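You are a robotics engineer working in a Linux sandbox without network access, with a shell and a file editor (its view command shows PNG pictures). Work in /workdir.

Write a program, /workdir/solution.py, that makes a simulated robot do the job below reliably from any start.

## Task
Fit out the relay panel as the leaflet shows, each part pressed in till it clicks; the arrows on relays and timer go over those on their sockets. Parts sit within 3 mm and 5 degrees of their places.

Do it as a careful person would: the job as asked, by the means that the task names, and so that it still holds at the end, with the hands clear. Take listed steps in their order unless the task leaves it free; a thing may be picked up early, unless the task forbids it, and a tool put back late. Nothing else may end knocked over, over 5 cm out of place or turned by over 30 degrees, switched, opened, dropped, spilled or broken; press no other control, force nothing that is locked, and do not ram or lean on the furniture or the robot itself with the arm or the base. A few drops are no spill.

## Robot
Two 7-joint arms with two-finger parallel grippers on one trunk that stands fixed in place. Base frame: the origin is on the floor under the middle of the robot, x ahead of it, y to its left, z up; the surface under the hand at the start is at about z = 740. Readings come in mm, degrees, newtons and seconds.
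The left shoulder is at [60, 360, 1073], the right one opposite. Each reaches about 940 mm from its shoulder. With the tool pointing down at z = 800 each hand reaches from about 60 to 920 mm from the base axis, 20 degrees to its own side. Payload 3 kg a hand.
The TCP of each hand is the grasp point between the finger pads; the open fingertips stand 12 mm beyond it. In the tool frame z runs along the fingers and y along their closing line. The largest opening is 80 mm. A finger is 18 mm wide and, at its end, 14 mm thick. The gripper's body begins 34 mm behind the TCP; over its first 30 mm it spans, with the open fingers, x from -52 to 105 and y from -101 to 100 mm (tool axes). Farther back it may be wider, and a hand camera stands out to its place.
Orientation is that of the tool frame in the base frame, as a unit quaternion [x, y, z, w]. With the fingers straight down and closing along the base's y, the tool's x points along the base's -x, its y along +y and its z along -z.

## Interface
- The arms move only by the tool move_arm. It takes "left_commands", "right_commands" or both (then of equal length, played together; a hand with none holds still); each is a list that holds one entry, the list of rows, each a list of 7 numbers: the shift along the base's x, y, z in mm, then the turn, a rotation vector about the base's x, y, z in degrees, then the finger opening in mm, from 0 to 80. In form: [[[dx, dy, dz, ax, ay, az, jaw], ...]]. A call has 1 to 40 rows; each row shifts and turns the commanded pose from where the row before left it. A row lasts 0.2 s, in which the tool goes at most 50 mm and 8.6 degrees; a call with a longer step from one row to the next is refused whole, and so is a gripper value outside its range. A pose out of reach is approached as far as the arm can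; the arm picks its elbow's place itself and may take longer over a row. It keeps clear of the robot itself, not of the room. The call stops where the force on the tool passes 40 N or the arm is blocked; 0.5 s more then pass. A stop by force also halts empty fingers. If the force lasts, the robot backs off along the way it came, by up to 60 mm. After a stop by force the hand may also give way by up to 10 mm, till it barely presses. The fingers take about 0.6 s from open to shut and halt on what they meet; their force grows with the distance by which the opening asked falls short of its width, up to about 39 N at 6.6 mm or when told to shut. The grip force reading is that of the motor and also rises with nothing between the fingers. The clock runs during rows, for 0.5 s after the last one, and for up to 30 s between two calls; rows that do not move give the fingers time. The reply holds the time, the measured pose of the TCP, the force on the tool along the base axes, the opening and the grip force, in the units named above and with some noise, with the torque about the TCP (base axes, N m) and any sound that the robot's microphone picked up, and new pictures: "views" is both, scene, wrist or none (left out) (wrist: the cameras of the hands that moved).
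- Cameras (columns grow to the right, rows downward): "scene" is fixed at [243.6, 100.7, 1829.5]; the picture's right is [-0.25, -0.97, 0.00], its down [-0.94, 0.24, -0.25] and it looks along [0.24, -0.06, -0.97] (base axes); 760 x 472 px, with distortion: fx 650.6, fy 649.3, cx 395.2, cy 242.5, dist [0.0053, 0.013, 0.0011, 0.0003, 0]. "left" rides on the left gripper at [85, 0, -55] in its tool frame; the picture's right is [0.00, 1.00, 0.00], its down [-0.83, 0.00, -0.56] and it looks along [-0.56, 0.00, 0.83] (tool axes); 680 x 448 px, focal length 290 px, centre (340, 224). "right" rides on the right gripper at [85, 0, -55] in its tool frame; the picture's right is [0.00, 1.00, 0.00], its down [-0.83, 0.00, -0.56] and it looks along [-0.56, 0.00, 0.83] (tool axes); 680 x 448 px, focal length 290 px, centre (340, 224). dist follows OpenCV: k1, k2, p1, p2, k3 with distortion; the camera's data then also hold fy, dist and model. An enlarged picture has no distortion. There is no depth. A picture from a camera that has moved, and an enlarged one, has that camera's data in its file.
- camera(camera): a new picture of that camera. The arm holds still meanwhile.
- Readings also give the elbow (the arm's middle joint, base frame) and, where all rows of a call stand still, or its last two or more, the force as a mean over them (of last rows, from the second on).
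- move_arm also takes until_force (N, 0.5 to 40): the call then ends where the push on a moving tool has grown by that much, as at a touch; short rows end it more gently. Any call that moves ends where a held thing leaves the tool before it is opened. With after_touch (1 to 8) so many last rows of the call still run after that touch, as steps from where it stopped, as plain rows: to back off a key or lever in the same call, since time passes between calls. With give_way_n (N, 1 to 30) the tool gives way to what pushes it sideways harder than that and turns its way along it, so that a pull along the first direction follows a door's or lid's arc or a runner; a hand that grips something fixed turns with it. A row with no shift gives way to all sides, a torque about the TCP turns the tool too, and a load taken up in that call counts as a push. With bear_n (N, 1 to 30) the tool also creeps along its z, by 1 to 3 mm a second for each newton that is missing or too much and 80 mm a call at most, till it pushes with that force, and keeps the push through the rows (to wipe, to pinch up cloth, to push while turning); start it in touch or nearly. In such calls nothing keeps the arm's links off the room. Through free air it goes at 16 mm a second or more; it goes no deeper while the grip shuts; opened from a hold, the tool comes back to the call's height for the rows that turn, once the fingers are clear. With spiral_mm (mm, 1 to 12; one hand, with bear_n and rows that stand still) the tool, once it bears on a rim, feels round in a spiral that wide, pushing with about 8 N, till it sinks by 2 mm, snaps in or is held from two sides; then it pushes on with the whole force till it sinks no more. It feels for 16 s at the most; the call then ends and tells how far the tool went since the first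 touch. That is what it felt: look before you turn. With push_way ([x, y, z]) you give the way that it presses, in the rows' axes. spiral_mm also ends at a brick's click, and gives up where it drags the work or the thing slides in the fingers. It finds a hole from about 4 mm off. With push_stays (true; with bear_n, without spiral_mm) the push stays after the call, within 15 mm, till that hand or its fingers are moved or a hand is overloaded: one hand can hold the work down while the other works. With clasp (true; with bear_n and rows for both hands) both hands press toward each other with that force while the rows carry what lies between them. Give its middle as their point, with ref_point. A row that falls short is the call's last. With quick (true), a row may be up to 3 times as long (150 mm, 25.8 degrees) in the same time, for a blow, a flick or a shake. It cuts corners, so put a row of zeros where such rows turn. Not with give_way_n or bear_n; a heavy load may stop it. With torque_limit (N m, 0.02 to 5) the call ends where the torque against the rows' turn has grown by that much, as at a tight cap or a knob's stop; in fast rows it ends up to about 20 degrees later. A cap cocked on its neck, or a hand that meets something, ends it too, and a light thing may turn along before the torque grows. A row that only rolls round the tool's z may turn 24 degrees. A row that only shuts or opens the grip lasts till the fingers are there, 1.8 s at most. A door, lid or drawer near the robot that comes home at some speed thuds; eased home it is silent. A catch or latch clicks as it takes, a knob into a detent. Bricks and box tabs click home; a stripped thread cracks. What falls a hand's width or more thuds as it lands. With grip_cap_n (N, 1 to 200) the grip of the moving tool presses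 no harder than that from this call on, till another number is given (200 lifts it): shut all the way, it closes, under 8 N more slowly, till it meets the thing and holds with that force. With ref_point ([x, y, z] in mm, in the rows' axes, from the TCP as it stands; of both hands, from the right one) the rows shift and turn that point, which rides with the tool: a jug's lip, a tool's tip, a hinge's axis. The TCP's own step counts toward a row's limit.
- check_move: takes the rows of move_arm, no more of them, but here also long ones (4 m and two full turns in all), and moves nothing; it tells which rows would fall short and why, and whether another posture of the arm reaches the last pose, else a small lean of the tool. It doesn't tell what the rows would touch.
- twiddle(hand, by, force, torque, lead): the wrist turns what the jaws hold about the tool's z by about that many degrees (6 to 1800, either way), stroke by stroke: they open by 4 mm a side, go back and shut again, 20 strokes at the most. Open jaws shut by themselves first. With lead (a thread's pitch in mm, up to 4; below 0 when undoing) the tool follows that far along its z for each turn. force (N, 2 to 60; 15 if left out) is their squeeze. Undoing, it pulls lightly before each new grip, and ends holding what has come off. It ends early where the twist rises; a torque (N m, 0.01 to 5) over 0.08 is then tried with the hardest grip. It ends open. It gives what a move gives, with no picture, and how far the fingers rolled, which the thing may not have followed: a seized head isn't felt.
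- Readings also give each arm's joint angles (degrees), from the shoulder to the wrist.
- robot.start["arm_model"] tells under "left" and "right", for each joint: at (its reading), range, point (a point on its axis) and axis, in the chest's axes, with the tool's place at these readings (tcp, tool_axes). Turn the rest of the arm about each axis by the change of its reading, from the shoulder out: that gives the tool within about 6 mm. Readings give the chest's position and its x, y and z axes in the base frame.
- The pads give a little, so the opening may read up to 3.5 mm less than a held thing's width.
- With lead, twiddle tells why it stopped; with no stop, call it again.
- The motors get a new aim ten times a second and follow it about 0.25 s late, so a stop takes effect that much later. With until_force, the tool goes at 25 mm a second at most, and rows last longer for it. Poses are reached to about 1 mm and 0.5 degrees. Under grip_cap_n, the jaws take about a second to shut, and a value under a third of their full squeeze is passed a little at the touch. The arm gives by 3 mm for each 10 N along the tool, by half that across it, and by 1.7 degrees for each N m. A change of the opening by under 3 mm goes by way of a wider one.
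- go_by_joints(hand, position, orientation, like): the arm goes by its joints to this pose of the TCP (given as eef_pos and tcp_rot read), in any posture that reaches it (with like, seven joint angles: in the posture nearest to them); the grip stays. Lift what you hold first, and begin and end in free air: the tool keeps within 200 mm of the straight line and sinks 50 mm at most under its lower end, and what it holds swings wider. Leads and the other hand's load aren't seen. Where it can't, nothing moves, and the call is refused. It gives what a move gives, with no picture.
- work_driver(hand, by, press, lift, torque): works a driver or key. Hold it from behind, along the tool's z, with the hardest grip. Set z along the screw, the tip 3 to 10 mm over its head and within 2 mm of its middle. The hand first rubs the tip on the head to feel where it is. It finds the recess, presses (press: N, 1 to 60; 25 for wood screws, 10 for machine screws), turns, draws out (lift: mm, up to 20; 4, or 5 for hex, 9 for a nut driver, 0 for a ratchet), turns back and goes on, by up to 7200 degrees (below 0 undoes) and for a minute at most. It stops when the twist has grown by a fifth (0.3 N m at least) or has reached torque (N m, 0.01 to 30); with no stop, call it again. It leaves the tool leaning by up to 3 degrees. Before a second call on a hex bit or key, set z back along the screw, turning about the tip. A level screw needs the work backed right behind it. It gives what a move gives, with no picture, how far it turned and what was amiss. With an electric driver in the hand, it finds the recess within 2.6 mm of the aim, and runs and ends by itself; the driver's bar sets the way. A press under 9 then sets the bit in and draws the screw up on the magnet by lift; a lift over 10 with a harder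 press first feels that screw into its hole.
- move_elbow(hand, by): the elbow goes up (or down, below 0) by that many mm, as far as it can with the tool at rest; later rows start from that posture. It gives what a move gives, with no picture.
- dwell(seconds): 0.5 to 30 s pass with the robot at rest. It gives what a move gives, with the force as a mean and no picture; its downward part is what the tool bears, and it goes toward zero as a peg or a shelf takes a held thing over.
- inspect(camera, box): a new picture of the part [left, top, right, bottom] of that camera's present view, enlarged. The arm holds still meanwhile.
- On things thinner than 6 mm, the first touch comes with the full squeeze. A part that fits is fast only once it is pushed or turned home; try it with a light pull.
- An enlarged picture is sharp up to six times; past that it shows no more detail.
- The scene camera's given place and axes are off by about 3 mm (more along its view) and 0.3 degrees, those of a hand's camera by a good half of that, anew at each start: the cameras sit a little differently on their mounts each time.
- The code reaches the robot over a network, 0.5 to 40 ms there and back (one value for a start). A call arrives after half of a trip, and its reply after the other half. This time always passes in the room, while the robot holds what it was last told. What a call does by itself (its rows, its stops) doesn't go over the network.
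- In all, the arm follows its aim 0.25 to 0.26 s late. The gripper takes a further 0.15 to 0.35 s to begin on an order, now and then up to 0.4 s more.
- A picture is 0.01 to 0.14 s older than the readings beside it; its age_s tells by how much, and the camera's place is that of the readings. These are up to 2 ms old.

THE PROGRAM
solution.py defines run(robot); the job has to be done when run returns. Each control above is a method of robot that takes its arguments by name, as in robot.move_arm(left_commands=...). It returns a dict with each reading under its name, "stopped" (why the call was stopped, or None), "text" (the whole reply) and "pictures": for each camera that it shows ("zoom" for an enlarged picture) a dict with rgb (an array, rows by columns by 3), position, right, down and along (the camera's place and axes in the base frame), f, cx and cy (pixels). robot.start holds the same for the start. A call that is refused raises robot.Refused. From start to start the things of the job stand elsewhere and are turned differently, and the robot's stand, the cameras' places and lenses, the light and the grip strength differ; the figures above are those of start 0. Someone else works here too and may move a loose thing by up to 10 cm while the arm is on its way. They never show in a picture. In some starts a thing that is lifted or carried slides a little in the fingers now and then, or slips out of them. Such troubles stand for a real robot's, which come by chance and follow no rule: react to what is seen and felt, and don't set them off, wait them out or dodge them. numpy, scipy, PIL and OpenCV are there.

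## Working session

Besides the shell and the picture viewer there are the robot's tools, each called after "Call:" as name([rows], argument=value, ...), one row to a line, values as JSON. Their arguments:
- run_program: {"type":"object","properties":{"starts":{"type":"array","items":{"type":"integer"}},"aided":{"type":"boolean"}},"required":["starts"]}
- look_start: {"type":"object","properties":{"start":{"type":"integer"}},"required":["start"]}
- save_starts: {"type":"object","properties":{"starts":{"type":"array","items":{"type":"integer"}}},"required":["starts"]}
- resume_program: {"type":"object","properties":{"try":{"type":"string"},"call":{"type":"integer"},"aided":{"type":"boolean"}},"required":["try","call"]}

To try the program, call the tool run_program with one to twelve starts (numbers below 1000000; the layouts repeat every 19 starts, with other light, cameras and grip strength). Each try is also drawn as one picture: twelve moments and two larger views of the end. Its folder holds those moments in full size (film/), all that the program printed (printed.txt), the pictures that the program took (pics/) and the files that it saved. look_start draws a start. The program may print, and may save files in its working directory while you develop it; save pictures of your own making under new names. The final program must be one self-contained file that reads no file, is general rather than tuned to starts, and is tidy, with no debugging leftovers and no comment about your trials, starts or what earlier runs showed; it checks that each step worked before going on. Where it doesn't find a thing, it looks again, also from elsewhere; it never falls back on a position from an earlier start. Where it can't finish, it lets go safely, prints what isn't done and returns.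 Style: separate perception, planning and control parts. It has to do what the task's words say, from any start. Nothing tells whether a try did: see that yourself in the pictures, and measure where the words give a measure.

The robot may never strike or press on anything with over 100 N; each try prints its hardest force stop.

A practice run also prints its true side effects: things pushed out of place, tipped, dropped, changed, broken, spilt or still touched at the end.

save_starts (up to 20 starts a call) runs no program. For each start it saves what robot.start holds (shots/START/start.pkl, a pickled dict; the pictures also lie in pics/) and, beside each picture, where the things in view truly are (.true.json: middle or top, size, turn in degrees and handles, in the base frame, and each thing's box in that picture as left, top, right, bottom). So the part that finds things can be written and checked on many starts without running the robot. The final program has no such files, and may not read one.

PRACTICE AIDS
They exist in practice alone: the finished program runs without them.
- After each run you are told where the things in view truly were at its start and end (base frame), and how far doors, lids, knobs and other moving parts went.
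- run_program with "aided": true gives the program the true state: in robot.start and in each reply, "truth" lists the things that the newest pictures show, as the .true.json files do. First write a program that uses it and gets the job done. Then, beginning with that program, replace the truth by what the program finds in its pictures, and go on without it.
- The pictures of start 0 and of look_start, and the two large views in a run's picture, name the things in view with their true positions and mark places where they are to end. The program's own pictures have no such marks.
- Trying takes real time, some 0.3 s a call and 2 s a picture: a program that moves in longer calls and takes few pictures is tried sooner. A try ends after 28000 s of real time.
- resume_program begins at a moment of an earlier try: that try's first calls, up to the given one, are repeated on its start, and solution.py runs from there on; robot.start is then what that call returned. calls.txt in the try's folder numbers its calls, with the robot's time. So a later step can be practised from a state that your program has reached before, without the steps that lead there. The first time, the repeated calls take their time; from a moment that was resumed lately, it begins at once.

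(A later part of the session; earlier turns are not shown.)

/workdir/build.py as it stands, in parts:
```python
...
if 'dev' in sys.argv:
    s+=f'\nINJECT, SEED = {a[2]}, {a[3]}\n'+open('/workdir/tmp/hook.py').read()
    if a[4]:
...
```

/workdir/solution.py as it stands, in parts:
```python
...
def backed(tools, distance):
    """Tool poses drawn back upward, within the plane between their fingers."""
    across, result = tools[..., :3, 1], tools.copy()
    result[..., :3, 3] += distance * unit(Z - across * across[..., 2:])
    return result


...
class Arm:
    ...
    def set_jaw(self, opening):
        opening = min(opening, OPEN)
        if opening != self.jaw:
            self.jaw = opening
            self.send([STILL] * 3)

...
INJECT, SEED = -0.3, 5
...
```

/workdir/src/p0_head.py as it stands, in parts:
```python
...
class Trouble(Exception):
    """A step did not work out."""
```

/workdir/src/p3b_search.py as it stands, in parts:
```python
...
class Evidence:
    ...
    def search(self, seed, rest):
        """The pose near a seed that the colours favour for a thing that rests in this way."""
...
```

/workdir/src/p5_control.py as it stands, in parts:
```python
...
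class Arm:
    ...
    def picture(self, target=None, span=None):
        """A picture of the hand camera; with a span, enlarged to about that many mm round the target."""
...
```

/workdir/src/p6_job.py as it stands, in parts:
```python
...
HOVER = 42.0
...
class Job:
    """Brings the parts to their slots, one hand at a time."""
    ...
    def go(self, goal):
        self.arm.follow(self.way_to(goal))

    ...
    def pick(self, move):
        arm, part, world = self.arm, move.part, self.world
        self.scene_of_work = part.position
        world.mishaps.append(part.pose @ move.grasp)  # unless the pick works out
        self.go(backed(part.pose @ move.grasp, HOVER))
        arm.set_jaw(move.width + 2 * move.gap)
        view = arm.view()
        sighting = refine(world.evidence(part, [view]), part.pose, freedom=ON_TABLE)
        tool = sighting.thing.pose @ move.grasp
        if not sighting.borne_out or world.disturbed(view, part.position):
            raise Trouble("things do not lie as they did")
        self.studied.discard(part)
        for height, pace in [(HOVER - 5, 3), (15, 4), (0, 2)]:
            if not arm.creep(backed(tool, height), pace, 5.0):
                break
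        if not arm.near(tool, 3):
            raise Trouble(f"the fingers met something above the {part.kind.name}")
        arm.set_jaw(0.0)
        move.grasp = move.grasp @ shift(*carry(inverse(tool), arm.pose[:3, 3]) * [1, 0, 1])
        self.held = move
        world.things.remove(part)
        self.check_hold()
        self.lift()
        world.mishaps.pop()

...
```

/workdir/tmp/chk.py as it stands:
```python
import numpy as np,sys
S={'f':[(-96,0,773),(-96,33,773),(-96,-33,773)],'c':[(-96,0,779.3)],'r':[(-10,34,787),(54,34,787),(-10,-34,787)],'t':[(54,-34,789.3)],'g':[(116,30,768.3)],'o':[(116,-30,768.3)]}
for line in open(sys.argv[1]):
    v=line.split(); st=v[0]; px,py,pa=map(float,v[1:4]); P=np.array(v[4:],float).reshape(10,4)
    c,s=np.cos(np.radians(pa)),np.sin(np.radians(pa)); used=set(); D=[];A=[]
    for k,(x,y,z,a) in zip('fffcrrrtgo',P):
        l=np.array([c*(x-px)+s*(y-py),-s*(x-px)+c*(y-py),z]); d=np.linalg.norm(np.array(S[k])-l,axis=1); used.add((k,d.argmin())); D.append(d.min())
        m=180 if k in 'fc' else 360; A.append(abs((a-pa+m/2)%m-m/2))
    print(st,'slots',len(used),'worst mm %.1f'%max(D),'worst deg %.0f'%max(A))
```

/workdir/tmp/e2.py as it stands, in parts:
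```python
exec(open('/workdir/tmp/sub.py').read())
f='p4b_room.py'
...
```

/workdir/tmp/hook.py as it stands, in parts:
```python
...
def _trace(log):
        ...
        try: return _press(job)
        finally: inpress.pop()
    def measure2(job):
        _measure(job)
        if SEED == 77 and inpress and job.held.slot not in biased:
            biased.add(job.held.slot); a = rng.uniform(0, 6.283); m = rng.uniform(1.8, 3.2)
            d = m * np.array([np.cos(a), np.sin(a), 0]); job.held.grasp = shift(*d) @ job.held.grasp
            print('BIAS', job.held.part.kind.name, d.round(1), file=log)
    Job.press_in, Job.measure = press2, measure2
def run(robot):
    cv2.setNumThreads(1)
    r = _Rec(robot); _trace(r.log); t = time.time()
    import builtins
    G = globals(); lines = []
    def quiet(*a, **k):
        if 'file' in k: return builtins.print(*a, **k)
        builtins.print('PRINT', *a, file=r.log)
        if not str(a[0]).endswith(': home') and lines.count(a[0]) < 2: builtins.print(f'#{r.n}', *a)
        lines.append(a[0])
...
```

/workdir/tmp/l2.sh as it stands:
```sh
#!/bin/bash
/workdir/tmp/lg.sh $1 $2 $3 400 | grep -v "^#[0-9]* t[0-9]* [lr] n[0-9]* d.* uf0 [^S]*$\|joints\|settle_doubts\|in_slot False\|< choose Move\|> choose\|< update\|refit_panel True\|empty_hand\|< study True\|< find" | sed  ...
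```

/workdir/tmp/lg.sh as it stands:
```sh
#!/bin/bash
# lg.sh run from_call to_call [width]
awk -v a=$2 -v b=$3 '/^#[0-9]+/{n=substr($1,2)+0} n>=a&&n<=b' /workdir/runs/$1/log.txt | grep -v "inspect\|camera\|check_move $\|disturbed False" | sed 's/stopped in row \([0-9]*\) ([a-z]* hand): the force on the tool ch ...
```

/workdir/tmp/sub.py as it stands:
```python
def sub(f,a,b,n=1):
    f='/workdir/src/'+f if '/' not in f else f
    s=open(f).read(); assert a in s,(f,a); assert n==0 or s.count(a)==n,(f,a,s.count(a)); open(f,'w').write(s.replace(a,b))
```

```bash
cd /workdir; cat > tmp/pmove.py <<'EOF'
import re,sys,numpy as np
for run in sys.argv[1:]:
    prev=None; n=0; pn=0; fm=0; print('==',run)
    for l in open(f'/workdir/runs/{run}/log.txt'):
        m=re.match(r'#(\d+)',l)
        if m: n=int(m.group(1))
        m=re.search(r' F(\[.*?\])',l)
        if m: fm=max(fm,np.linalg.norm(eval(m.group(1))[:2]))
        m=re.search(r'panel@(\[.*?\])y(\S+?)t',l)
        if m and 'examine' not in l and 'find' not in l and 'False' not in l:
            p=np.r_[eval(m.group(1))[:2],float(m.group(2))]
            if prev is not None and (np.linalg.norm((p-prev)[:2])>2.5 or abs(p[2]-prev[2])>1.2): print(f' calls {pn}-{n}',prev,'->',p,'max side force %.1f'%fm)
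            prev,pn,fm=p,n,0
EOF
python3 tmp/pmove.py 029_start132 029_start134 029_start137; sh tmp/l2.sh 029_start134 1045 1170 165 | grep -v "^> study\|^> look_round" | head -50
```

```text
== 029_start132
 calls 28-123 [ 639.7 -124.8  -88.6] -> [628.2 -66.1 -87.6] max side force 1.4
== 029_start134
 calls 1148-1186 [525.6 -87.2  -3. ] -> [526.6 -84.6  -2. ] max side force 1.1
== 029_start137
 calls 1315-1354 [532.8 -64.  -85.2] -> [530.4 -64.8 -86.2] max side force 7.5
 calls 1429-1469 [528.  -66.  -87.3] -> [524.1 -65.9 -88.3] max side force 9.5
< examine S(green plug@[627.7, -87.7, 754.6]y-39.3t98.1 c0.51 e0.79) 
< examine S(green plug@[628.0, -87.8, 755.7]y-39.5t95.4 c0.84 e0.91) 
> pick Move(green plug@[628.0, -87.8, 755.7]y-39.5t95.4 right grasp[3.9, 19.1, 4.0] lean96.1 w28.0 gap5.0 PINCH rel8.0 -> [537.0, 27.0, 748.8]y80.5t95.4 None c36.6)
#1065 t1762 r n11 d[0.0, 0.0, -51.0] uf6 -> [624.9, -102.9, 833.4] F[-0.2, 0.4, 0.3] w79.7 STOP9
! pick the hand met something on the way down
PRINT green plug X1: the hand met something on the way down
#1067 t1765 r n8 d[0.0, 0.0, 36.6] uf10 -> [622.8, -101.8, 870.9] F[1.0, 0.4, 0.1] w79.7 
< examine S(green plug@[628.8, -88.5, 756.7]y-39.2t99.0 c0.84 e0.82) 
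> pick Move(green plug@[628.8, -88.5, 756.7]y-39.2t99.0 right grasp[4.1, 16.6, -10.3] lean120.5 w34.0 gap2.0 PINCH rel8.0 -> [537.0, 27.0, 749.9]y50.8t99.0 None c38.
#1095 t1813 r n8 d[0.0, 0.0, -36.7] uf6 -> [643.8, -94.5, 815.7] F[-0.7, 0.3, 0.3] w79.7 
< hover S(green plug@[627.8, -88.0, 756.7]y-38.8t99.0 c0.87 e0.78)
#1098 t1816 r n3 d[-2.9, 3.8, -4.9] uf5 -> [640.5, -89.7, 811.0] F[-0.5, 0.1, -1.2] w38.0 
#1099 t1817 r n6 d[-2.8, 3.2, -21.6] uf5 -> [638.0, -87.0, 789.1] F[0.1, -0.3, 0.4] w38.0 
#1100 t1820 r n8 d[-2.0, 2.3, -14.6] uf5 -> [636.4, -84.6, 774.8] F[0.1, 1.1, -0.3] w38.0 
! pick the green plug is not in the fingers
PRINT green plug X1: the green plug is not in the fingers
PRINT The green plug is out of the fingers.
#1104 t1828 r n20 d[0.0, 0.0, 95.3] uf10 -> [636.3, -83.9, 871.1] F[0.0, -0.8, -0.2] w8.1 
< examine S(green plug@[620.9, -86.5, 754.0]y-14.0t90.0 c0.55 e0.81) 
< examine S(green plug@[621.3, -86.0, 753.8]y-14.5t90.0 c0.91 e0.84) 
> pick Move(green plug@[621.3, -86.0, 753.8]y-14.5t90.0 right grasp[7.8, 19.3, 7.3] lean76.7 w22.0 gap3.0 PINCH rel8.0 -> [717.0, 54.0, 747.5]y165.5t90.0 None c44.1)
#1132 t1878 r n11 d[0.0, 0.0, -52.2] uf6 -> [624.7, -101.9, 833.0] F[-0.4, 0.0, 0.6] w79.6 STOP9
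! pick the hand met something on the way down
PRINT green plug X1: the hand met something on the way down
#1134 t1881 r n8 d[0.0, 0.0, 37.0] uf10 -> [624.8, -101.3, 870.2] F[-0.1, -0.8, 0.9] w79.5 
< examine S(green plug@[621.4, -86.7, 754.3]y-14.8t90.0 c0.94 e0.89) 
> pick Move(green plug@[621.4, -86.7, 754.3]y-14.8t90.0 right grasp[-0.8, 18.7, 7.4] lean83.3 w22.0 gap2.0 PINCH rel8.0 -> [564.0, -225.0, 747.5]y-74.8t90.0 None c41
#1162 t1921 r n11 d[0.0, 0.0, -53.3] uf6 -> [620.1, -102.3, 813.9] F[-0.1, -0.4, -0.1] w79.5 
< hover S(green plug@[621.2, -86.5, 754.3]y-14.2t90.0 c0.56 e0.81)
#1165 t1924 r n2 d[-0.6, 1.2, -4.8] uf5 -> [618.0, -101.1, 808.9] F[-0.1, 0.1, 0.2] w25.4 
#1166 t1925 r n6 d[0.4, 4.5, -21.4] uf5 -> [617.8, -96.5, 786.1] F[-0.7, 0.0, 0.0] w25.4 
#1167 t1927 r n8 d[0.4, 3.0, -14.2] uf5 -> [619.8, -92.8, 773.0] F[-0.2, 0.1, 0.0] w25.4 
! pick the green plug is not in the fingers
PRINT green plug X1: the green plug is not in the fingers
PRINT The green plug is out of the fingers.
```

```bash
cd /workdir; python3 - <<'EOF'
exec(open('tmp/sub.py').read())
sub('src/p6_job.py','''        self.go(backed(part.pose @ move.grasp, HOVER))
        arm.set_jaw(move.width + 2 * move.gap)
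''','''        arm.set_jaw(move.width + 2 * move.gap)
        self.go(backed(part.pose @ move.grasp, HOVER))
''')
EOF
python3 build.py; python3 - <<'EOF'
import ast,re,collections
s=open('/workdir/solution.py').read(); t=ast.parse(s)
print('long lines',[i+1 for i,l in enumerate(s.split('\n')) if len(l)>120])
words=collections.Counter(re.findall(r'[A-Za-z_]\w*',s))
defs={n.name for n in ast.walk(t) if isinstance(n,(ast.FunctionDef,ast.ClassDef))}|{n.id for n in ast.walk(t) if isinstance(n,ast.Name) and isinstance(n.ctx,ast.Store)}|{n.attr for n in ast.walk(t) if isinstance(n,ast.Attribute) and isinstance(n.ctx,ast.Store)}
print('used once',[d for d in defs if words[d]==1])
print('suspect',re.findall(r'(?i).*(?:truth|pickle|open\(|debug|trial|INJECT|start \d).*',s))
EOF
python3 -m pyflakes solution.py 2>&1 | head; cp solution.py tmp/final_v2.py; cp -r src tmp/src_bak6
```

```text
2291 lines
long lines []
used once ['__post_init__']
suspect []
python3.13: No module named pyflakes
```

Call:
run_program(starts=[200,201,202,203,204,205,206,207,208,209,210,211])

```text
start 200: the program ran to its end; ended at 825 s after 537 calls; force stops 0; side effects: none; picture: runs/030_start200/film.png
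truly, at the start (base frame, mm): relay panel middle [634.0, -15.0, 759.0], turned -89.0 degrees; cartridge fuse middle [765.0, 88.0, 747.0], turned 125.0 degrees; cartridge fuse middle [460.0, 74.0, 747.0], turned 54.0 degrees; cartridge fuse middle [582.0, 190.0, 757.0], turned 103.0 degrees; fuse cover middle [764.0, 232.0, 772.0], turned -23.0 degrees; amber relay middle [641.0, -388.0, 781.0], turned 66.0 degrees; amber relay middle [779.0, -221.0, 771.0], turned 84.0 degrees; amber relay middle [526.0, -348.0, 781.0], turned 122.0 degrees; blue timer middle [751.0, -304.0, 774.0], turned -26.0 degrees; green terminal plug middle [502.0, -68.0, 754.0], turned -50.0 degrees; orange terminal plug middle [479.0, -324.0, 755.0], turned 96.0 degrees; fuse board middle [617.0, 275.0, 750.0], turned -88.0 degrees; relay board middle [624.0, -290.0, 752.0], turned -90.0 degrees
truly, at the end (base frame, mm): relay panel middle [634.0, -15.0, 759.0], turned -89.0 degrees; cartridge fuse middle [633.0, 81.0, 773.0], turned 91.0 degrees; cartridge fuse middle [666.0, 81.0, 773.0], turned 91.0 degrees; cartridge fuse middle [600.0, 80.0, 773.0], turned 91.0 degrees; fuse cover middle [633.0, 81.0, 779.0], turned 91.0 degrees; amber relay middle [668.0, -69.0, 787.0], turned -90.0 degrees; amber relay middle [667.0, -5.0, 787.0], turned -90.0 degrees; amber relay middle [599.0, -5.0, 787.0], turned -90.0 degrees; blue timer middle [600.0, -69.0, 789.0], turned -89.0 degrees; green terminal plug middle [665.0, -130.0, 768.0], turned -89.0 degrees; orange terminal plug middle [605.0, -131.0, 768.0], turned -89.0 degrees
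middle fuse: home
back fuse: home
front fuse: home
fuse cover: home
relay K1: home
relay K2: home
relay K3: home
timer: home
green plug X1: home
orange plug X2: home
All parts are home.

start 201: the program ran to its end; ended at 1091 s after 700 calls; force stops 0; side effects: none; picture: runs/030_start201/film.png
truly, at the start (base frame, mm): relay panel middle [640.0, -99.0, 759.0], turned -88.0 degrees; cartridge fuse middle [486.0, 51.0, 747.0], turned -100.0 degrees; cartridge fuse middle [783.0, -74.0, 747.0], turned 159.0 degrees; cartridge fuse middle [717.0, 238.0, 757.0], turned -83.0 degrees; fuse cover middle [549.0, 225.0, 775.0], turned 67.0 degrees; amber relay middle [512.0, -156.0, 757.0], turned 136.0 degrees; amber relay middle [602.0, -510.0, 771.0], turned 138.0 degrees; amber relay middle [487.0, -259.0, 757.0], turned 61.0 degrees; blue timer middle [459.0, -328.0, 774.0], turned 141.0 degrees; green terminal plug middle [779.0, -381.0, 754.0], turned 53.0 degrees; orange terminal plug middle [461.0, -397.0, 755.0], turned -145.0 degrees; fuse board middle [624.0, 170.0, 750.0], turned -90.0 degrees; relay board middle [623.0, -384.0, 752.0], turned -89.0 degrees
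truly, at the end (base frame, mm): relay panel middle [640.0, -99.0, 759.0], turned -87.0 degrees; cartridge fuse middle [636.0, -3.0, 773.0], turned -87.0 degrees; cartridge fuse middle [603.0, -4.0, 773.0], turned -87.0 degrees; cartridge fuse middle [669.0, -2.0, 773.0], turned -87.0 degrees; fuse cover middle [636.0, -3.0, 779.0], turned 93.0 degrees; amber relay middle [605.0, -90.0, 787.0], turned -87.0 degrees; amber relay middle [673.0, -87.0, 787.0], turned -87.0 degrees; amber relay middle [676.0, -151.0, 787.0], turned -88.0 degrees; blue timer middle [608.0, -154.0, 789.0], turned -87.0 degrees; green terminal plug middle [675.0, -213.0, 768.0], turned -87.0 degrees; orange terminal plug middle [615.0, -216.0, 767.0], turned -87.0 degrees
middle fuse: home
back fuse: home
front fuse: things do not lie as they did
front fuse: home
fuse cover: home
relay K1: home
relay K2: home
relay K3: home
timer: home
green plug X1: home
orange plug X2: home
All parts are home.

start 202: the program ran to its end; ended at 1036 s after 667 calls; force stops 0; side effects: none; picture: runs/030_start202/film.png
truly, at the start (base frame, mm): relay panel middle [510.0, 84.0, 759.0], turned -88.0 degrees; cartridge fuse middle [326.0, 257.0, 747.0], turned -114.0 degrees; cartridge fuse middle [331.0, 98.0, 747.0], turned 140.0 degrees; cartridge fuse middle [390.0, 181.0, 747.0], turned -47.0 degrees; fuse cover middle [493.0, 398.0, 775.0], turned -170.0 degrees; amber relay middle [642.0, -150.0, 757.0], turned -110.0 degrees; amber relay middle [311.0, 176.0, 771.0], turned 178.0 degrees; amber relay middle [404.0, -310.0, 771.0], turned 149.0 degrees; blue timer middle [477.0, -274.0, 784.0], turned -144.0 degrees; green terminal plug middle [369.0, -59.0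, 754.0], turned 153.0 degrees; orange terminal plug middle [607.0, -220.0, 755.0], turned -122.0 degrees; fuse board middle [441.0, 387.0, 750.0], turned -79.0 degrees; relay panel leaflet middle [812.0, 19.0, 873.0], turned -81.0 degrees; relay board middle [474.0, -190.0, 752.0], turned -90.0 degrees
truly, at the end (base frame, mm): relay panel middle [509.0, 84.0, 759.0], turned -88.0 degrees; cartridge fuse middle [539.0, 182.0, 773.0], turned 92.0 degrees; cartridge fuse middle [506.0, 181.0, 773.0], turned 92.0 degrees; cartridge fuse middle [473.0, 179.0, 773.0], turned -88.0 degrees; fuse cover middle [506.0, 180.0, 779.0], turned -88.0 degrees; amber relay middle [475.0, 93.0, 787.0], turned -88.0 degrees; amber relay middle [545.0, 31.0, 787.0], turned -87.0 degrees; amber relay middle [543.0, 95.0, 787.0], turned -88.0 degrees; blue timer middle [477.0, 29.0, 789.0], turned -88.0 degrees; green terminal plug middle [544.0, -31.0, 768.0], turned -88.0 degrees; orange terminal plug middle [484.0, -33.0, 768.0], turned -88.0 degrees
middle fuse: home
back fuse: home
front fuse: home
fuse cover: home
relay K1: home
relay K2: home
relay K3: things do not lie as they did
relay K3: home
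timer: home
green plug X1: the part left the fingers on the way
The green plug is out of the fingers.
green plug X1: home
orange plug X2: home
All parts are home.

start 203: the program ran to its end; ended at 985 s after 629 calls; force stops 0; side effects: none; picture: runs/030_start203/film.png
truly, at the start (base frame, mm): relay panel middle [608.0, 26.0, 759.0], turned 11.0 degrees; cartridge fuse middle [428.0, 201.0, 747.0], turned -18.0 degrees; cartridge fuse middle [410.0, 90.0, 747.0], turned -146.0 degrees; cartridge fuse middle [538.0, 370.0, 757.0], turned -6.0 degrees; fuse cover middle [654.0, 379.0, 775.0], turned -5.0 degrees; amber relay middle [410.0, -157.0, 771.0], turned 78.0 degrees; amber relay middle [432.0, -274.0, 771.0], turned -87.0 degrees; amber relay middle [591.0, -374.0, 781.0], turned -40.0 degrees; blue timer middle [716.0, -277.0, 774.0], turned -172.0 degrees; green terminal plug middle [665.0, -171.0, 747.0], turned -172.0 degrees; orange terminal plug middle [460.0, -124.0, 755.0], turned -72.0 degrees; fuse board middle [602.0, 279.0, 750.0], turned -87.0 degrees; relay board middle [574.0, -290.0, 752.0], turned -90.0 degrees
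truly, at the end (base frame, mm): relay panel middle [608.0, 26.0, 759.0], turned 11.0 degrees; cartridge fuse middle [520.0, -24.0, 773.0], turned 11.0 degrees; cartridge fuse middle [508.0, 41.0, 773.0], turned 11.0 degrees; cartridge fuse middle [514.0, 8.0, 773.0], turned 11.0 degrees; fuse cover middle [514.0, 8.0, 779.0], turned 11.0 degrees; amber relay middle [592.0, 58.0, 787.0], turned 11.0 degrees; amber relay middle [654.0, 70.0, 787.0], turned 11.0 degrees; amber relay middle [604.0, -9.0, 787.0], turned 11.0 degrees; blue timer middle [667.0, 3.0, 789.0], turned 11.0 degrees; green terminal plug middle [716.0, 78.0, 767.0], turned 11.0 degrees; orange terminal plug middle [728.0, 19.0, 767.0], turned 11.0 degrees
middle fuse: home
back fuse: home
front fuse: home
fuse cover: home
relay K1: home
relay K2: home
relay K3: home
timer: the timer is not in the fingers
timer: home
green plug X1: home
orange plug X2: home
All parts are home.

start 204: the program ran to its end; ended at 941 s after 593 calls; force stops 0; side effects: none; picture: runs/030_start204/film.png
truly, at the start (base frame, mm): relay panel middle [665.0, -91.0, 759.0], turned 173.0 degrees; cartridge fuse middle [743.0, 60.0, 747.0], turned 179.0 degrees; cartridge fuse middle [532.0, 87.0, 747.0], turned 125.0 degrees; cartridge fuse middle [530.0, 172.0, 747.0], turned -108.0 degrees; fuse cover middle [729.0, 212.0, 775.0], turned -80.0 degrees; amber relay middle [795.0, -281.0, 771.0], turned 76.0 degrees; amber relay middle [635.0, -382.0, 781.0], turned 70.0 degrees; amber relay middle [511.0, -288.0, 771.0], turned 23.0 degrees; blue timer middle [779.0, -411.0, 784.0], turned -85.0 degrees; green terminal plug middle [603.0, -254.0, 754.0], turned -124.0 degrees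; orange terminal plug middle [507.0, -399.0, 755.0], turned -81.0 degrees; relay board middle [674.0, -390.0, 752.0], turned -90.0 degrees
truly, at the end (base frame, mm): relay panel middle [665.0, -91.0, 759.0], turned 173.0 degrees; cartridge fuse middle [764.0, -69.0, 774.0], turned -7.0 degrees; cartridge fuse middle [757.0, -135.0, 773.0], turned -7.0 degrees; cartridge fuse middle [761.0, -102.0, 773.0], turned 173.0 degrees; fuse cover middle [760.0, -102.0, 779.0], turned 173.0 degrees; amber relay middle [607.0, -118.0, 787.0], turned 173.0 degrees; amber relay middle [671.0, -126.0, 787.0], turned 173.0 degrees; amber relay middle [679.0, -58.0, 787.0], turned 173.0 degrees; blue timer middle [615.0, -51.0, 789.0], turned 173.0 degrees; green terminal plug middle [546.0, -107.0, 768.0], turned 173.0 degrees; orange terminal plug middle [553.0, -47.0, 767.0], turned 173.0 degrees
middle fuse: home
back fuse: home
front fuse: home
fuse cover: home
relay K1: home
relay K2: home
relay K3: home
timer: home
green plug X1: home
orange plug X2: home
All parts are home.

start 205: the program ran to its end; ended at 1214 s after 801 calls; force stops 0; side effects: rp relay on the floor; picture: runs/030_start205/film.png
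truly, at the start (base frame, mm): relay panel middle [551.0, -14.0, 759.0], turned -87.0 degrees; cartridge fuse middle [313.0, 126.0, 747.0], turned -102.0 degrees; cartridge fuse middle [333.0, 221.0, 747.0], turned 129.0 degrees; cartridge fuse middle [595.0, 253.0, 757.0], turned 79.0 degrees; fuse cover middle [411.0, 375.0, 771.0], turned 108.0 degrees; amber relay middle [335.0, -279.0, 771.0], turned -116.0 degrees; amber relay middle [360.0, -84.0, 771.0], turned 157.0 degrees; amber relay middle [303.0, -201.0, 771.0], turned 97.0 degrees; blue timer middle [389.0, -8.0, 774.0], turned -106.0 degrees; green terminal plug middle [532.0, -364.0, 764.0], turned 5.0 degrees; orange terminal plug middle [499.0, -421.0, 747.0], turned 55.0 degrees; fuse board middle [505.0, 270.0, 750.0], turned -88.0 degrees; relay board middle [462.0, -291.0, 752.0], turned -92.0 degrees; relay panel leaflet middle [765.0, -28.0, 873.0], turned -94.0 degrees
truly, at the end (base frame, mm): relay panel middle [551.0, -14.0, 759.0], turned -87.0 degrees; cartridge fuse middle [579.0, 83.0, 773.0], turned -87.0 degrees; cartridge fuse middle [513.0, 81.0, 773.0], turned 93.0 degrees; cartridge fuse middle [546.0, 82.0, 773.0], turned 93.0 degrees; fuse cover middle [546.0, 82.0, 779.0], turned 93.0 degrees; amber relay middle [334.0, -18.0, 17.0], turned 112.0 degrees; amber relay middle [584.0, -2.0, 787.0], turned -87.0 degrees; amber relay middle [587.0, -66.0, 787.0], turned -87.0 degrees; blue timer middle [389.0, -8.0, 774.0], turned -106.0 degrees; green terminal plug middle [532.0, -364.0, 764.0], turned 5.0 degrees; orange terminal plug middle [499.0, -421.0, 747.0], turned 55.0 degrees
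middle fuse: home
back fuse: home
front fuse: home
fuse cover: home
relay K1: home
relay K2: the relay is not in the fingers
The relay is out of the fingers.
relay K2: home
relay K3: no relay is found
relay K3: no relay is found
relay K3: no relay is found
relay K3: no relay is found
relay K3: no relay is found
relay K3: no relay is found
relay K3: no relay is found
Given up: the relay K3 could not be fitted
Not done: relay K3, timer, green plug X1, orange plug X2

start 206: the program ran to its end; ended at 792 s after 523 calls; force stops 0; side effects: none; picture: runs/030_start206/film.png
truly, at the start (base frame, mm): relay panel middle [517.0, -99.0, 759.0], turned -83.0 degrees; cartridge fuse middle [673.0, 112.0, 747.0], turned 114.0 degrees; cartridge fuse middle [383.0, 69.0, 747.0], turned 119.0 degrees; cartridge fuse middle [444.0, 258.0, 757.0], turned 81.0 degrees; fuse cover middle [571.0, 286.0, 773.0], turned 69.0 degrees; amber relay middle [360.0, -292.0, 771.0], turned -46.0 degrees; amber relay middle [366.0, -438.0, 771.0], turned -160.0 degrees; amber relay middle [533.0, -293.0, 781.0], turned -34.0 degrees; blue timer middle [637.0, -335.0, 784.0], turned 65.0 degrees; green terminal plug middle [510.0, -519.0, 747.0], turned 16.0 degrees; orange terminal plug middle [548.0, -465.0, 764.0], turned -54.0 degrees; relay board middle [524.0, -390.0, 752.0], turned -90.0 degrees; fuse board middle [524.0, 170.0, 750.0], turned -90.0 degrees; relay panel leaflet middle [851.0, 11.0, 873.0], turned -89.0 degrees
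truly, at the end (base frame, mm): relay panel middle [517.0, -99.0, 759.0], turned -83.0 degrees; cartridge fuse middle [538.0, 0.0, 773.0], turned 97.0 degrees; cartridge fuse middle [472.0, -8.0, 773.0], turned 97.0 degrees; cartridge fuse middle [505.0, -4.0, 773.0], turned 97.0 degrees; fuse cover middle [505.0, -4.0, 779.0], turned -83.0 degrees; amber relay middle [549.0, -85.0, 787.0], turned -83.0 degrees; amber relay middle [482.0, -93.0, 787.0], turned -83.0 degrees; amber relay middle [557.0, -148.0, 787.0], turned -83.0 degrees; blue timer middle [489.0, -157.0, 789.0], turned -83.0 degrees; green terminal plug middle [561.0, -211.0, 768.0], turned -83.0 degrees; orange terminal plug middle [501.0, -218.0, 767.0], turned -83.0 degrees
middle fuse: home
back fuse: home
front fuse: home
fuse cover: home
relay K1: home
relay K2: home
relay K3: home
timer: home
green plug X1: home
orange plug X2: home
All parts are home.

start 207: the program ran to its end; ended at 935 s after 605 calls; force stops 0; side effects: none; picture: runs/030_start207/film.png
truly, at the start (base frame, mm): relay panel middle [548.0, 36.0, 759.0], turned 161.0 degrees; cartridge fuse middle [372.0, 252.0, 747.0], turned 80.0 degrees; cartridge fuse middle [609.0, 240.0, 757.0], turned -133.0 degrees; cartridge fuse middle [484.0, 389.0, 753.0], turned 81.0 degrees; fuse cover middle [564.0, 362.0, 775.0], turned -24.0 degrees; amber relay middle [542.0, -176.0, 771.0], turned -110.0 degrees; amber relay middle [431.0, -143.0, 771.0], turned 99.0 degrees; amber relay middle [384.0, -352.0, 771.0], turned 7.0 degrees; blue timer middle [595.0, -347.0, 784.0], turned 102.0 degrees; green terminal plug middle [659.0, -122.0, 754.0], turned 77.0 degrees; orange terminal plug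 middle [524.0, -121.0, 755.0], turned 21.0 degrees; relay board middle [533.0, -297.0, 752.0], turned -93.0 degrees; fuse board middle [524.0, 270.0, 750.0], turned -90.0 degrees; relay panel leaflet middle [842.0, 6.0, 873.0], turned -90.0 degrees
truly, at the end (base frame, mm): relay panel middle [547.0, 36.0, 759.0], turned 161.0 degrees; cartridge fuse middle [628.0, -27.0, 773.0], turned -19.0 degrees; cartridge fuse middle [639.0, 4.0, 773.0], turned 161.0 degrees; cartridge fuse middle [649.0, 36.0, 773.0], turned -19.0 degrees; fuse cover middle [638.0, 5.0, 779.0], turned 161.0 degrees; amber relay middle [546.0, 0.0, 787.0], turned 161.0 degrees; amber relay middle [485.0, 21.0, 787.0], turned 161.0 degrees; amber relay middle [568.0, 65.0, 787.0], turned 162.0 degrees; blue timer middle [507.0, 86.0, 789.0], turned 161.0 degrees; green terminal plug middle [428.0, 45.0, 767.0], turned 161.0 degrees; orange terminal plug middle [448.0, 102.0, 767.0], turned 161.0 degrees
middle fuse: home
back fuse: home
front fuse: home
fuse cover: home
relay K1: home
relay K2: home
relay K3: home
timer: things do not lie as they did
timer: home
green plug X1: home
orange plug X2: home
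All parts are home.

start 208: the program ran to its end; ended at 1081 s after 665 calls; force stops 0; side effects: none; picture: runs/030_start208/film.png
truly, at the start (base frame, mm): relay panel middle [639.0, -125.0, 759.0], turned -88.0 degrees; cartridge fuse middle [616.0, 143.0, 757.0], turned 31.0 degrees; cartridge fuse middle [513.0, -29.0, 747.0], turned -78.0 degrees; cartridge fuse middle [775.0, 93.0, 747.0], turned -56.0 degrees; fuse cover middle [568.0, 267.0, 775.0], turned -120.0 degrees; amber relay middle [767.0, -81.0, 771.0], turned 54.0 degrees; amber relay middle [623.0, -408.0, 777.0], turned 90.0 degrees; amber relay middle [489.0, -111.0, 771.0], turned 82.0 degrees; blue timer middle [477.0, -293.0, 774.0], turned 165.0 degrees; green terminal plug middle [757.0, -422.0, 754.0], turned 116.0 degrees; orange terminal plug middle [472.0, -482.0, 754.0], turned 122.0 degrees; fuse board middle [606.0, 191.0, 750.0], turned -90.0 degrees; relay board middle [624.0, -390.0, 752.0], turned -90.0 degrees
truly, at the end (base frame, mm): relay panel middle [638.0, -125.0, 759.0], turned -88.0 degrees; cartridge fuse middle [603.0, -30.0, 773.0], turned 92.0 degrees; cartridge fuse middle [669.0, -28.0, 773.0], turned -88.0 degrees; cartridge fuse middle [636.0, -29.0, 773.0], turned -88.0 degrees; fuse cover middle [636.0, -29.0, 779.0], turned 91.0 degrees; amber relay middle [674.0, -178.0, 787.0], turned -89.0 degrees; amber relay middle [604.0, -116.0, 787.0], turned -89.0 degrees; amber relay middle [672.0, -114.0, 787.0], turned -88.0 degrees; blue timer middle [606.0, -180.0, 789.0], turned -89.0 degrees; green terminal plug middle [671.0, -240.0, 768.0], turned -89.0 degrees; orange terminal plug middle [612.0, -241.0, 767.0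], turned -89.0 degrees
middle fuse: home
back fuse: home
front fuse: home
fuse cover: home
relay K1: home
relay K2: home
relay K3: home
timer: home
green plug X1: home
orange plug X2: home
All parts are home.

start 209: the program ran to its end; ended at 984 s after 608 calls; force stops 0; side effects: none; picture: runs/030_start209/film.png
truly, at the start (base frame, mm): relay panel middle [490.0, 44.0, 759.0], turned -90.0 degrees; cartridge fuse middle [557.0, 285.0, 757.0], turned 103.0 degrees; cartridge fuse middle [353.0, 317.0, 755.0], turned -11.0 degrees; cartridge fuse middle [331.0, 133.0, 747.0], turned -155.0 degrees; fuse cover middle [397.0, 440.0, 770.0], turned 107.0 degrees; amber relay middle [549.0, -103.0, 770.0], turned 175.0 degrees; amber relay middle [607.0, -169.0, 771.0], turned 143.0 degrees; amber relay middle [368.0, -359.0, 771.0], turned 53.0 degrees; blue timer middle [479.0, -271.0, 784.0], turned -69.0 degrees; green terminal plug middle [620.0, -274.0, 754.0], turned -38.0 degrees; orange terminal plug middle [363.0, -8.0, 755.0], turned -20.0 degrees; fuse board middle [477.0, 317.0, 750.0], turned -91.0 degrees; relay panel leaflet middle [814.0, -5.0, 873.0], turned -110.0 degrees; relay board middle [474.0, -240.0, 752.0], turned -90.0 degrees
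truly, at the end (base frame, mm): relay panel middle [488.0, 45.0, 759.0], turned -90.0 degrees; cartridge fuse middle [454.0, 140.0, 773.0], turned 90.0 degrees; cartridge fuse middle [520.0, 141.0, 773.0], turned 90.0 degrees; cartridge fuse middle [487.0, 140.0, 773.0], turned -90.0 degrees; fuse cover middle [487.0, 141.0, 779.0], turned 90.0 degrees; amber relay middle [454.0, 54.0, 787.0], turned -89.0 degrees; amber relay middle [522.0, 55.0, 787.0], turned -89.0 degrees; amber relay middle [522.0, -9.0, 787.0], turned -89.0 degrees; blue timer middle [455.0, -10.0, 789.0], turned -90.0 degrees; green terminal plug middle [519.0, -71.0, 768.0], turned -89.0 degrees; orange terminal plug middle [459.0, -72.0, 768.0], turned -89.0 degrees
middle fuse: home
back fuse: home
front fuse: home
fuse cover: home
relay K1: home
relay K2: home
relay K3: home
timer: home
green plug X1: home
orange plug X2: home
All parts are home.

start 210: the program ran to its end; ended at 1193 s after 724 calls; force stops 0; side effects: none; picture: runs/030_start210/film.png
truly, at the start (base frame, mm): relay panel middle [528.0, -87.0, 759.0], turned -4.0 degrees; cartridge fuse middle [421.0, 117.0, 757.0], turned 22.0 degrees; cartridge fuse middle [676.0, 93.0, 747.0], turned -156.0 degrees; cartridge fuse middle [491.0, 103.0, 757.0], turned 98.0 degrees; fuse cover middle [607.0, 197.0, 775.0], turned -95.0 degrees; amber relay middle [543.0, -283.0, 781.0], turned 159.0 degrees; amber relay middle [388.0, -409.0, 771.0], turned -87.0 degrees; amber relay middle [358.0, -289.0, 757.0], turned -109.0 degrees; blue timer middle [641.0, -429.0, 784.0], turned 59.0 degrees; green terminal plug middle [488.0, -404.0, 757.0], turned -122.0 degrees; orange terminal plug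 middle [435.0, -229.0, 754.0], turned 54.0 degrees; fuse board middle [526.0, 176.0, 750.0], turned -86.0 degrees; relay board middle [531.0, -380.0, 752.0], turned -89.0 degrees; relay panel leaflet middle [854.0, -186.0, 873.0], turned -110.0 degrees
truly, at the end (base frame, mm): relay panel middle [528.0, -86.0, 759.0], turned -4.0 degrees; cartridge fuse middle [432.0, -80.0, 773.0], turned 176.0 degrees; cartridge fuse middle [430.0, -113.0, 773.0], turned -4.0 degrees; cartridge fuse middle [434.0, -47.0, 773.0], turned 176.0 degrees; fuse cover middle [432.0, -80.0, 779.0], turned 176.0 degrees; amber relay middle [520.0, -52.0, 787.0], turned -4.0 degrees; amber relay middle [584.0, -56.0, 787.0], turned -4.0 degrees; amber relay middle [515.0, -120.0, 787.0], turned -3.0 degrees; blue timer middle [579.0, -124.0, 789.0], turned -4.0 degrees; green terminal plug middle [646.0, -64.0, 768.0], turned -4.0 degrees; orange terminal plug middle [642.0, -124.0, 767.0], turned -4.0 degrees
middle fuse: home
back fuse: home
front fuse: home
fuse cover: home
relay K1: home
relay K2: home
relay K3: home
timer: home
green plug X1: home
orange plug X2: home
All parts are home.

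start 211: the program ran to its end; ended at 692 s after 476 calls; force stops 0; side effects: none; picture: runs/030_start211/film.png
truly, at the start (base frame, mm): relay panel middle [654.0, 90.0, 759.0], turned -90.0 degrees; cartridge fuse middle [465.0, 203.0, 747.0], turned -57.0 degrees; cartridge fuse middle [540.0, 110.0, 747.0], turned 174.0 degrees; cartridge fuse middle [732.0, 455.0, 757.0], turned -137.0 degrees; fuse cover middle [575.0, 338.0, 775.0], turned 100.0 degrees; amber relay middle [488.0, -313.0, 771.0], turned -139.0 degrees; amber relay middle [769.0, 62.0, 771.0], turned -93.0 degrees; amber relay middle [476.0, 54.0, 771.0], turned 7.0 degrees; blue timer middle [768.0, -76.0, 774.0], turned -149.0 degrees; green terminal plug middle [711.0, -258.0, 764.0], turned -112.0 degrees; orange terminal plug middle [570.0, -270.0, 764.0], turned -163.0 degrees; relay board middle [606.0, -194.0, 752.0], turned -86.0 degrees; fuse board middle [646.0, 387.0, 750.0], turned -88.0 degrees
truly, at the end (base frame, mm): relay panel middle [654.0, 90.0, 759.0], turned -90.0 degrees; cartridge fuse middle [687.0, 186.0, 773.0], turned -90.0 degrees; cartridge fuse middle [621.0, 186.0, 773.0], turned 90.0 degrees; cartridge fuse middle [654.0, 186.0, 773.0], turned -90.0 degrees; fuse cover middle [654.0, 186.0, 779.0], turned 90.0 degrees; amber relay middle [620.0, 100.0, 787.0], turned -90.0 degrees; amber relay middle [688.0, 36.0, 787.0], turned -90.0 degrees; amber relay middle [688.0, 100.0, 787.0], turned -90.0 degrees; blue timer middle [620.0, 36.0, 789.0], turned -90.0 degrees; green terminal plug middle [684.0, -26.0, 768.0], turned -90.0 degrees; orange terminal plug middle [624.0, -25.0, 768.0], turned -91.0 degrees
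middle fuse: home
back fuse: home
front fuse: home
fuse cover: home
relay K1: home
relay K2: home
relay K3: home
timer: home
green plug X1: home
orange plug X2: home
All parts are home.
```

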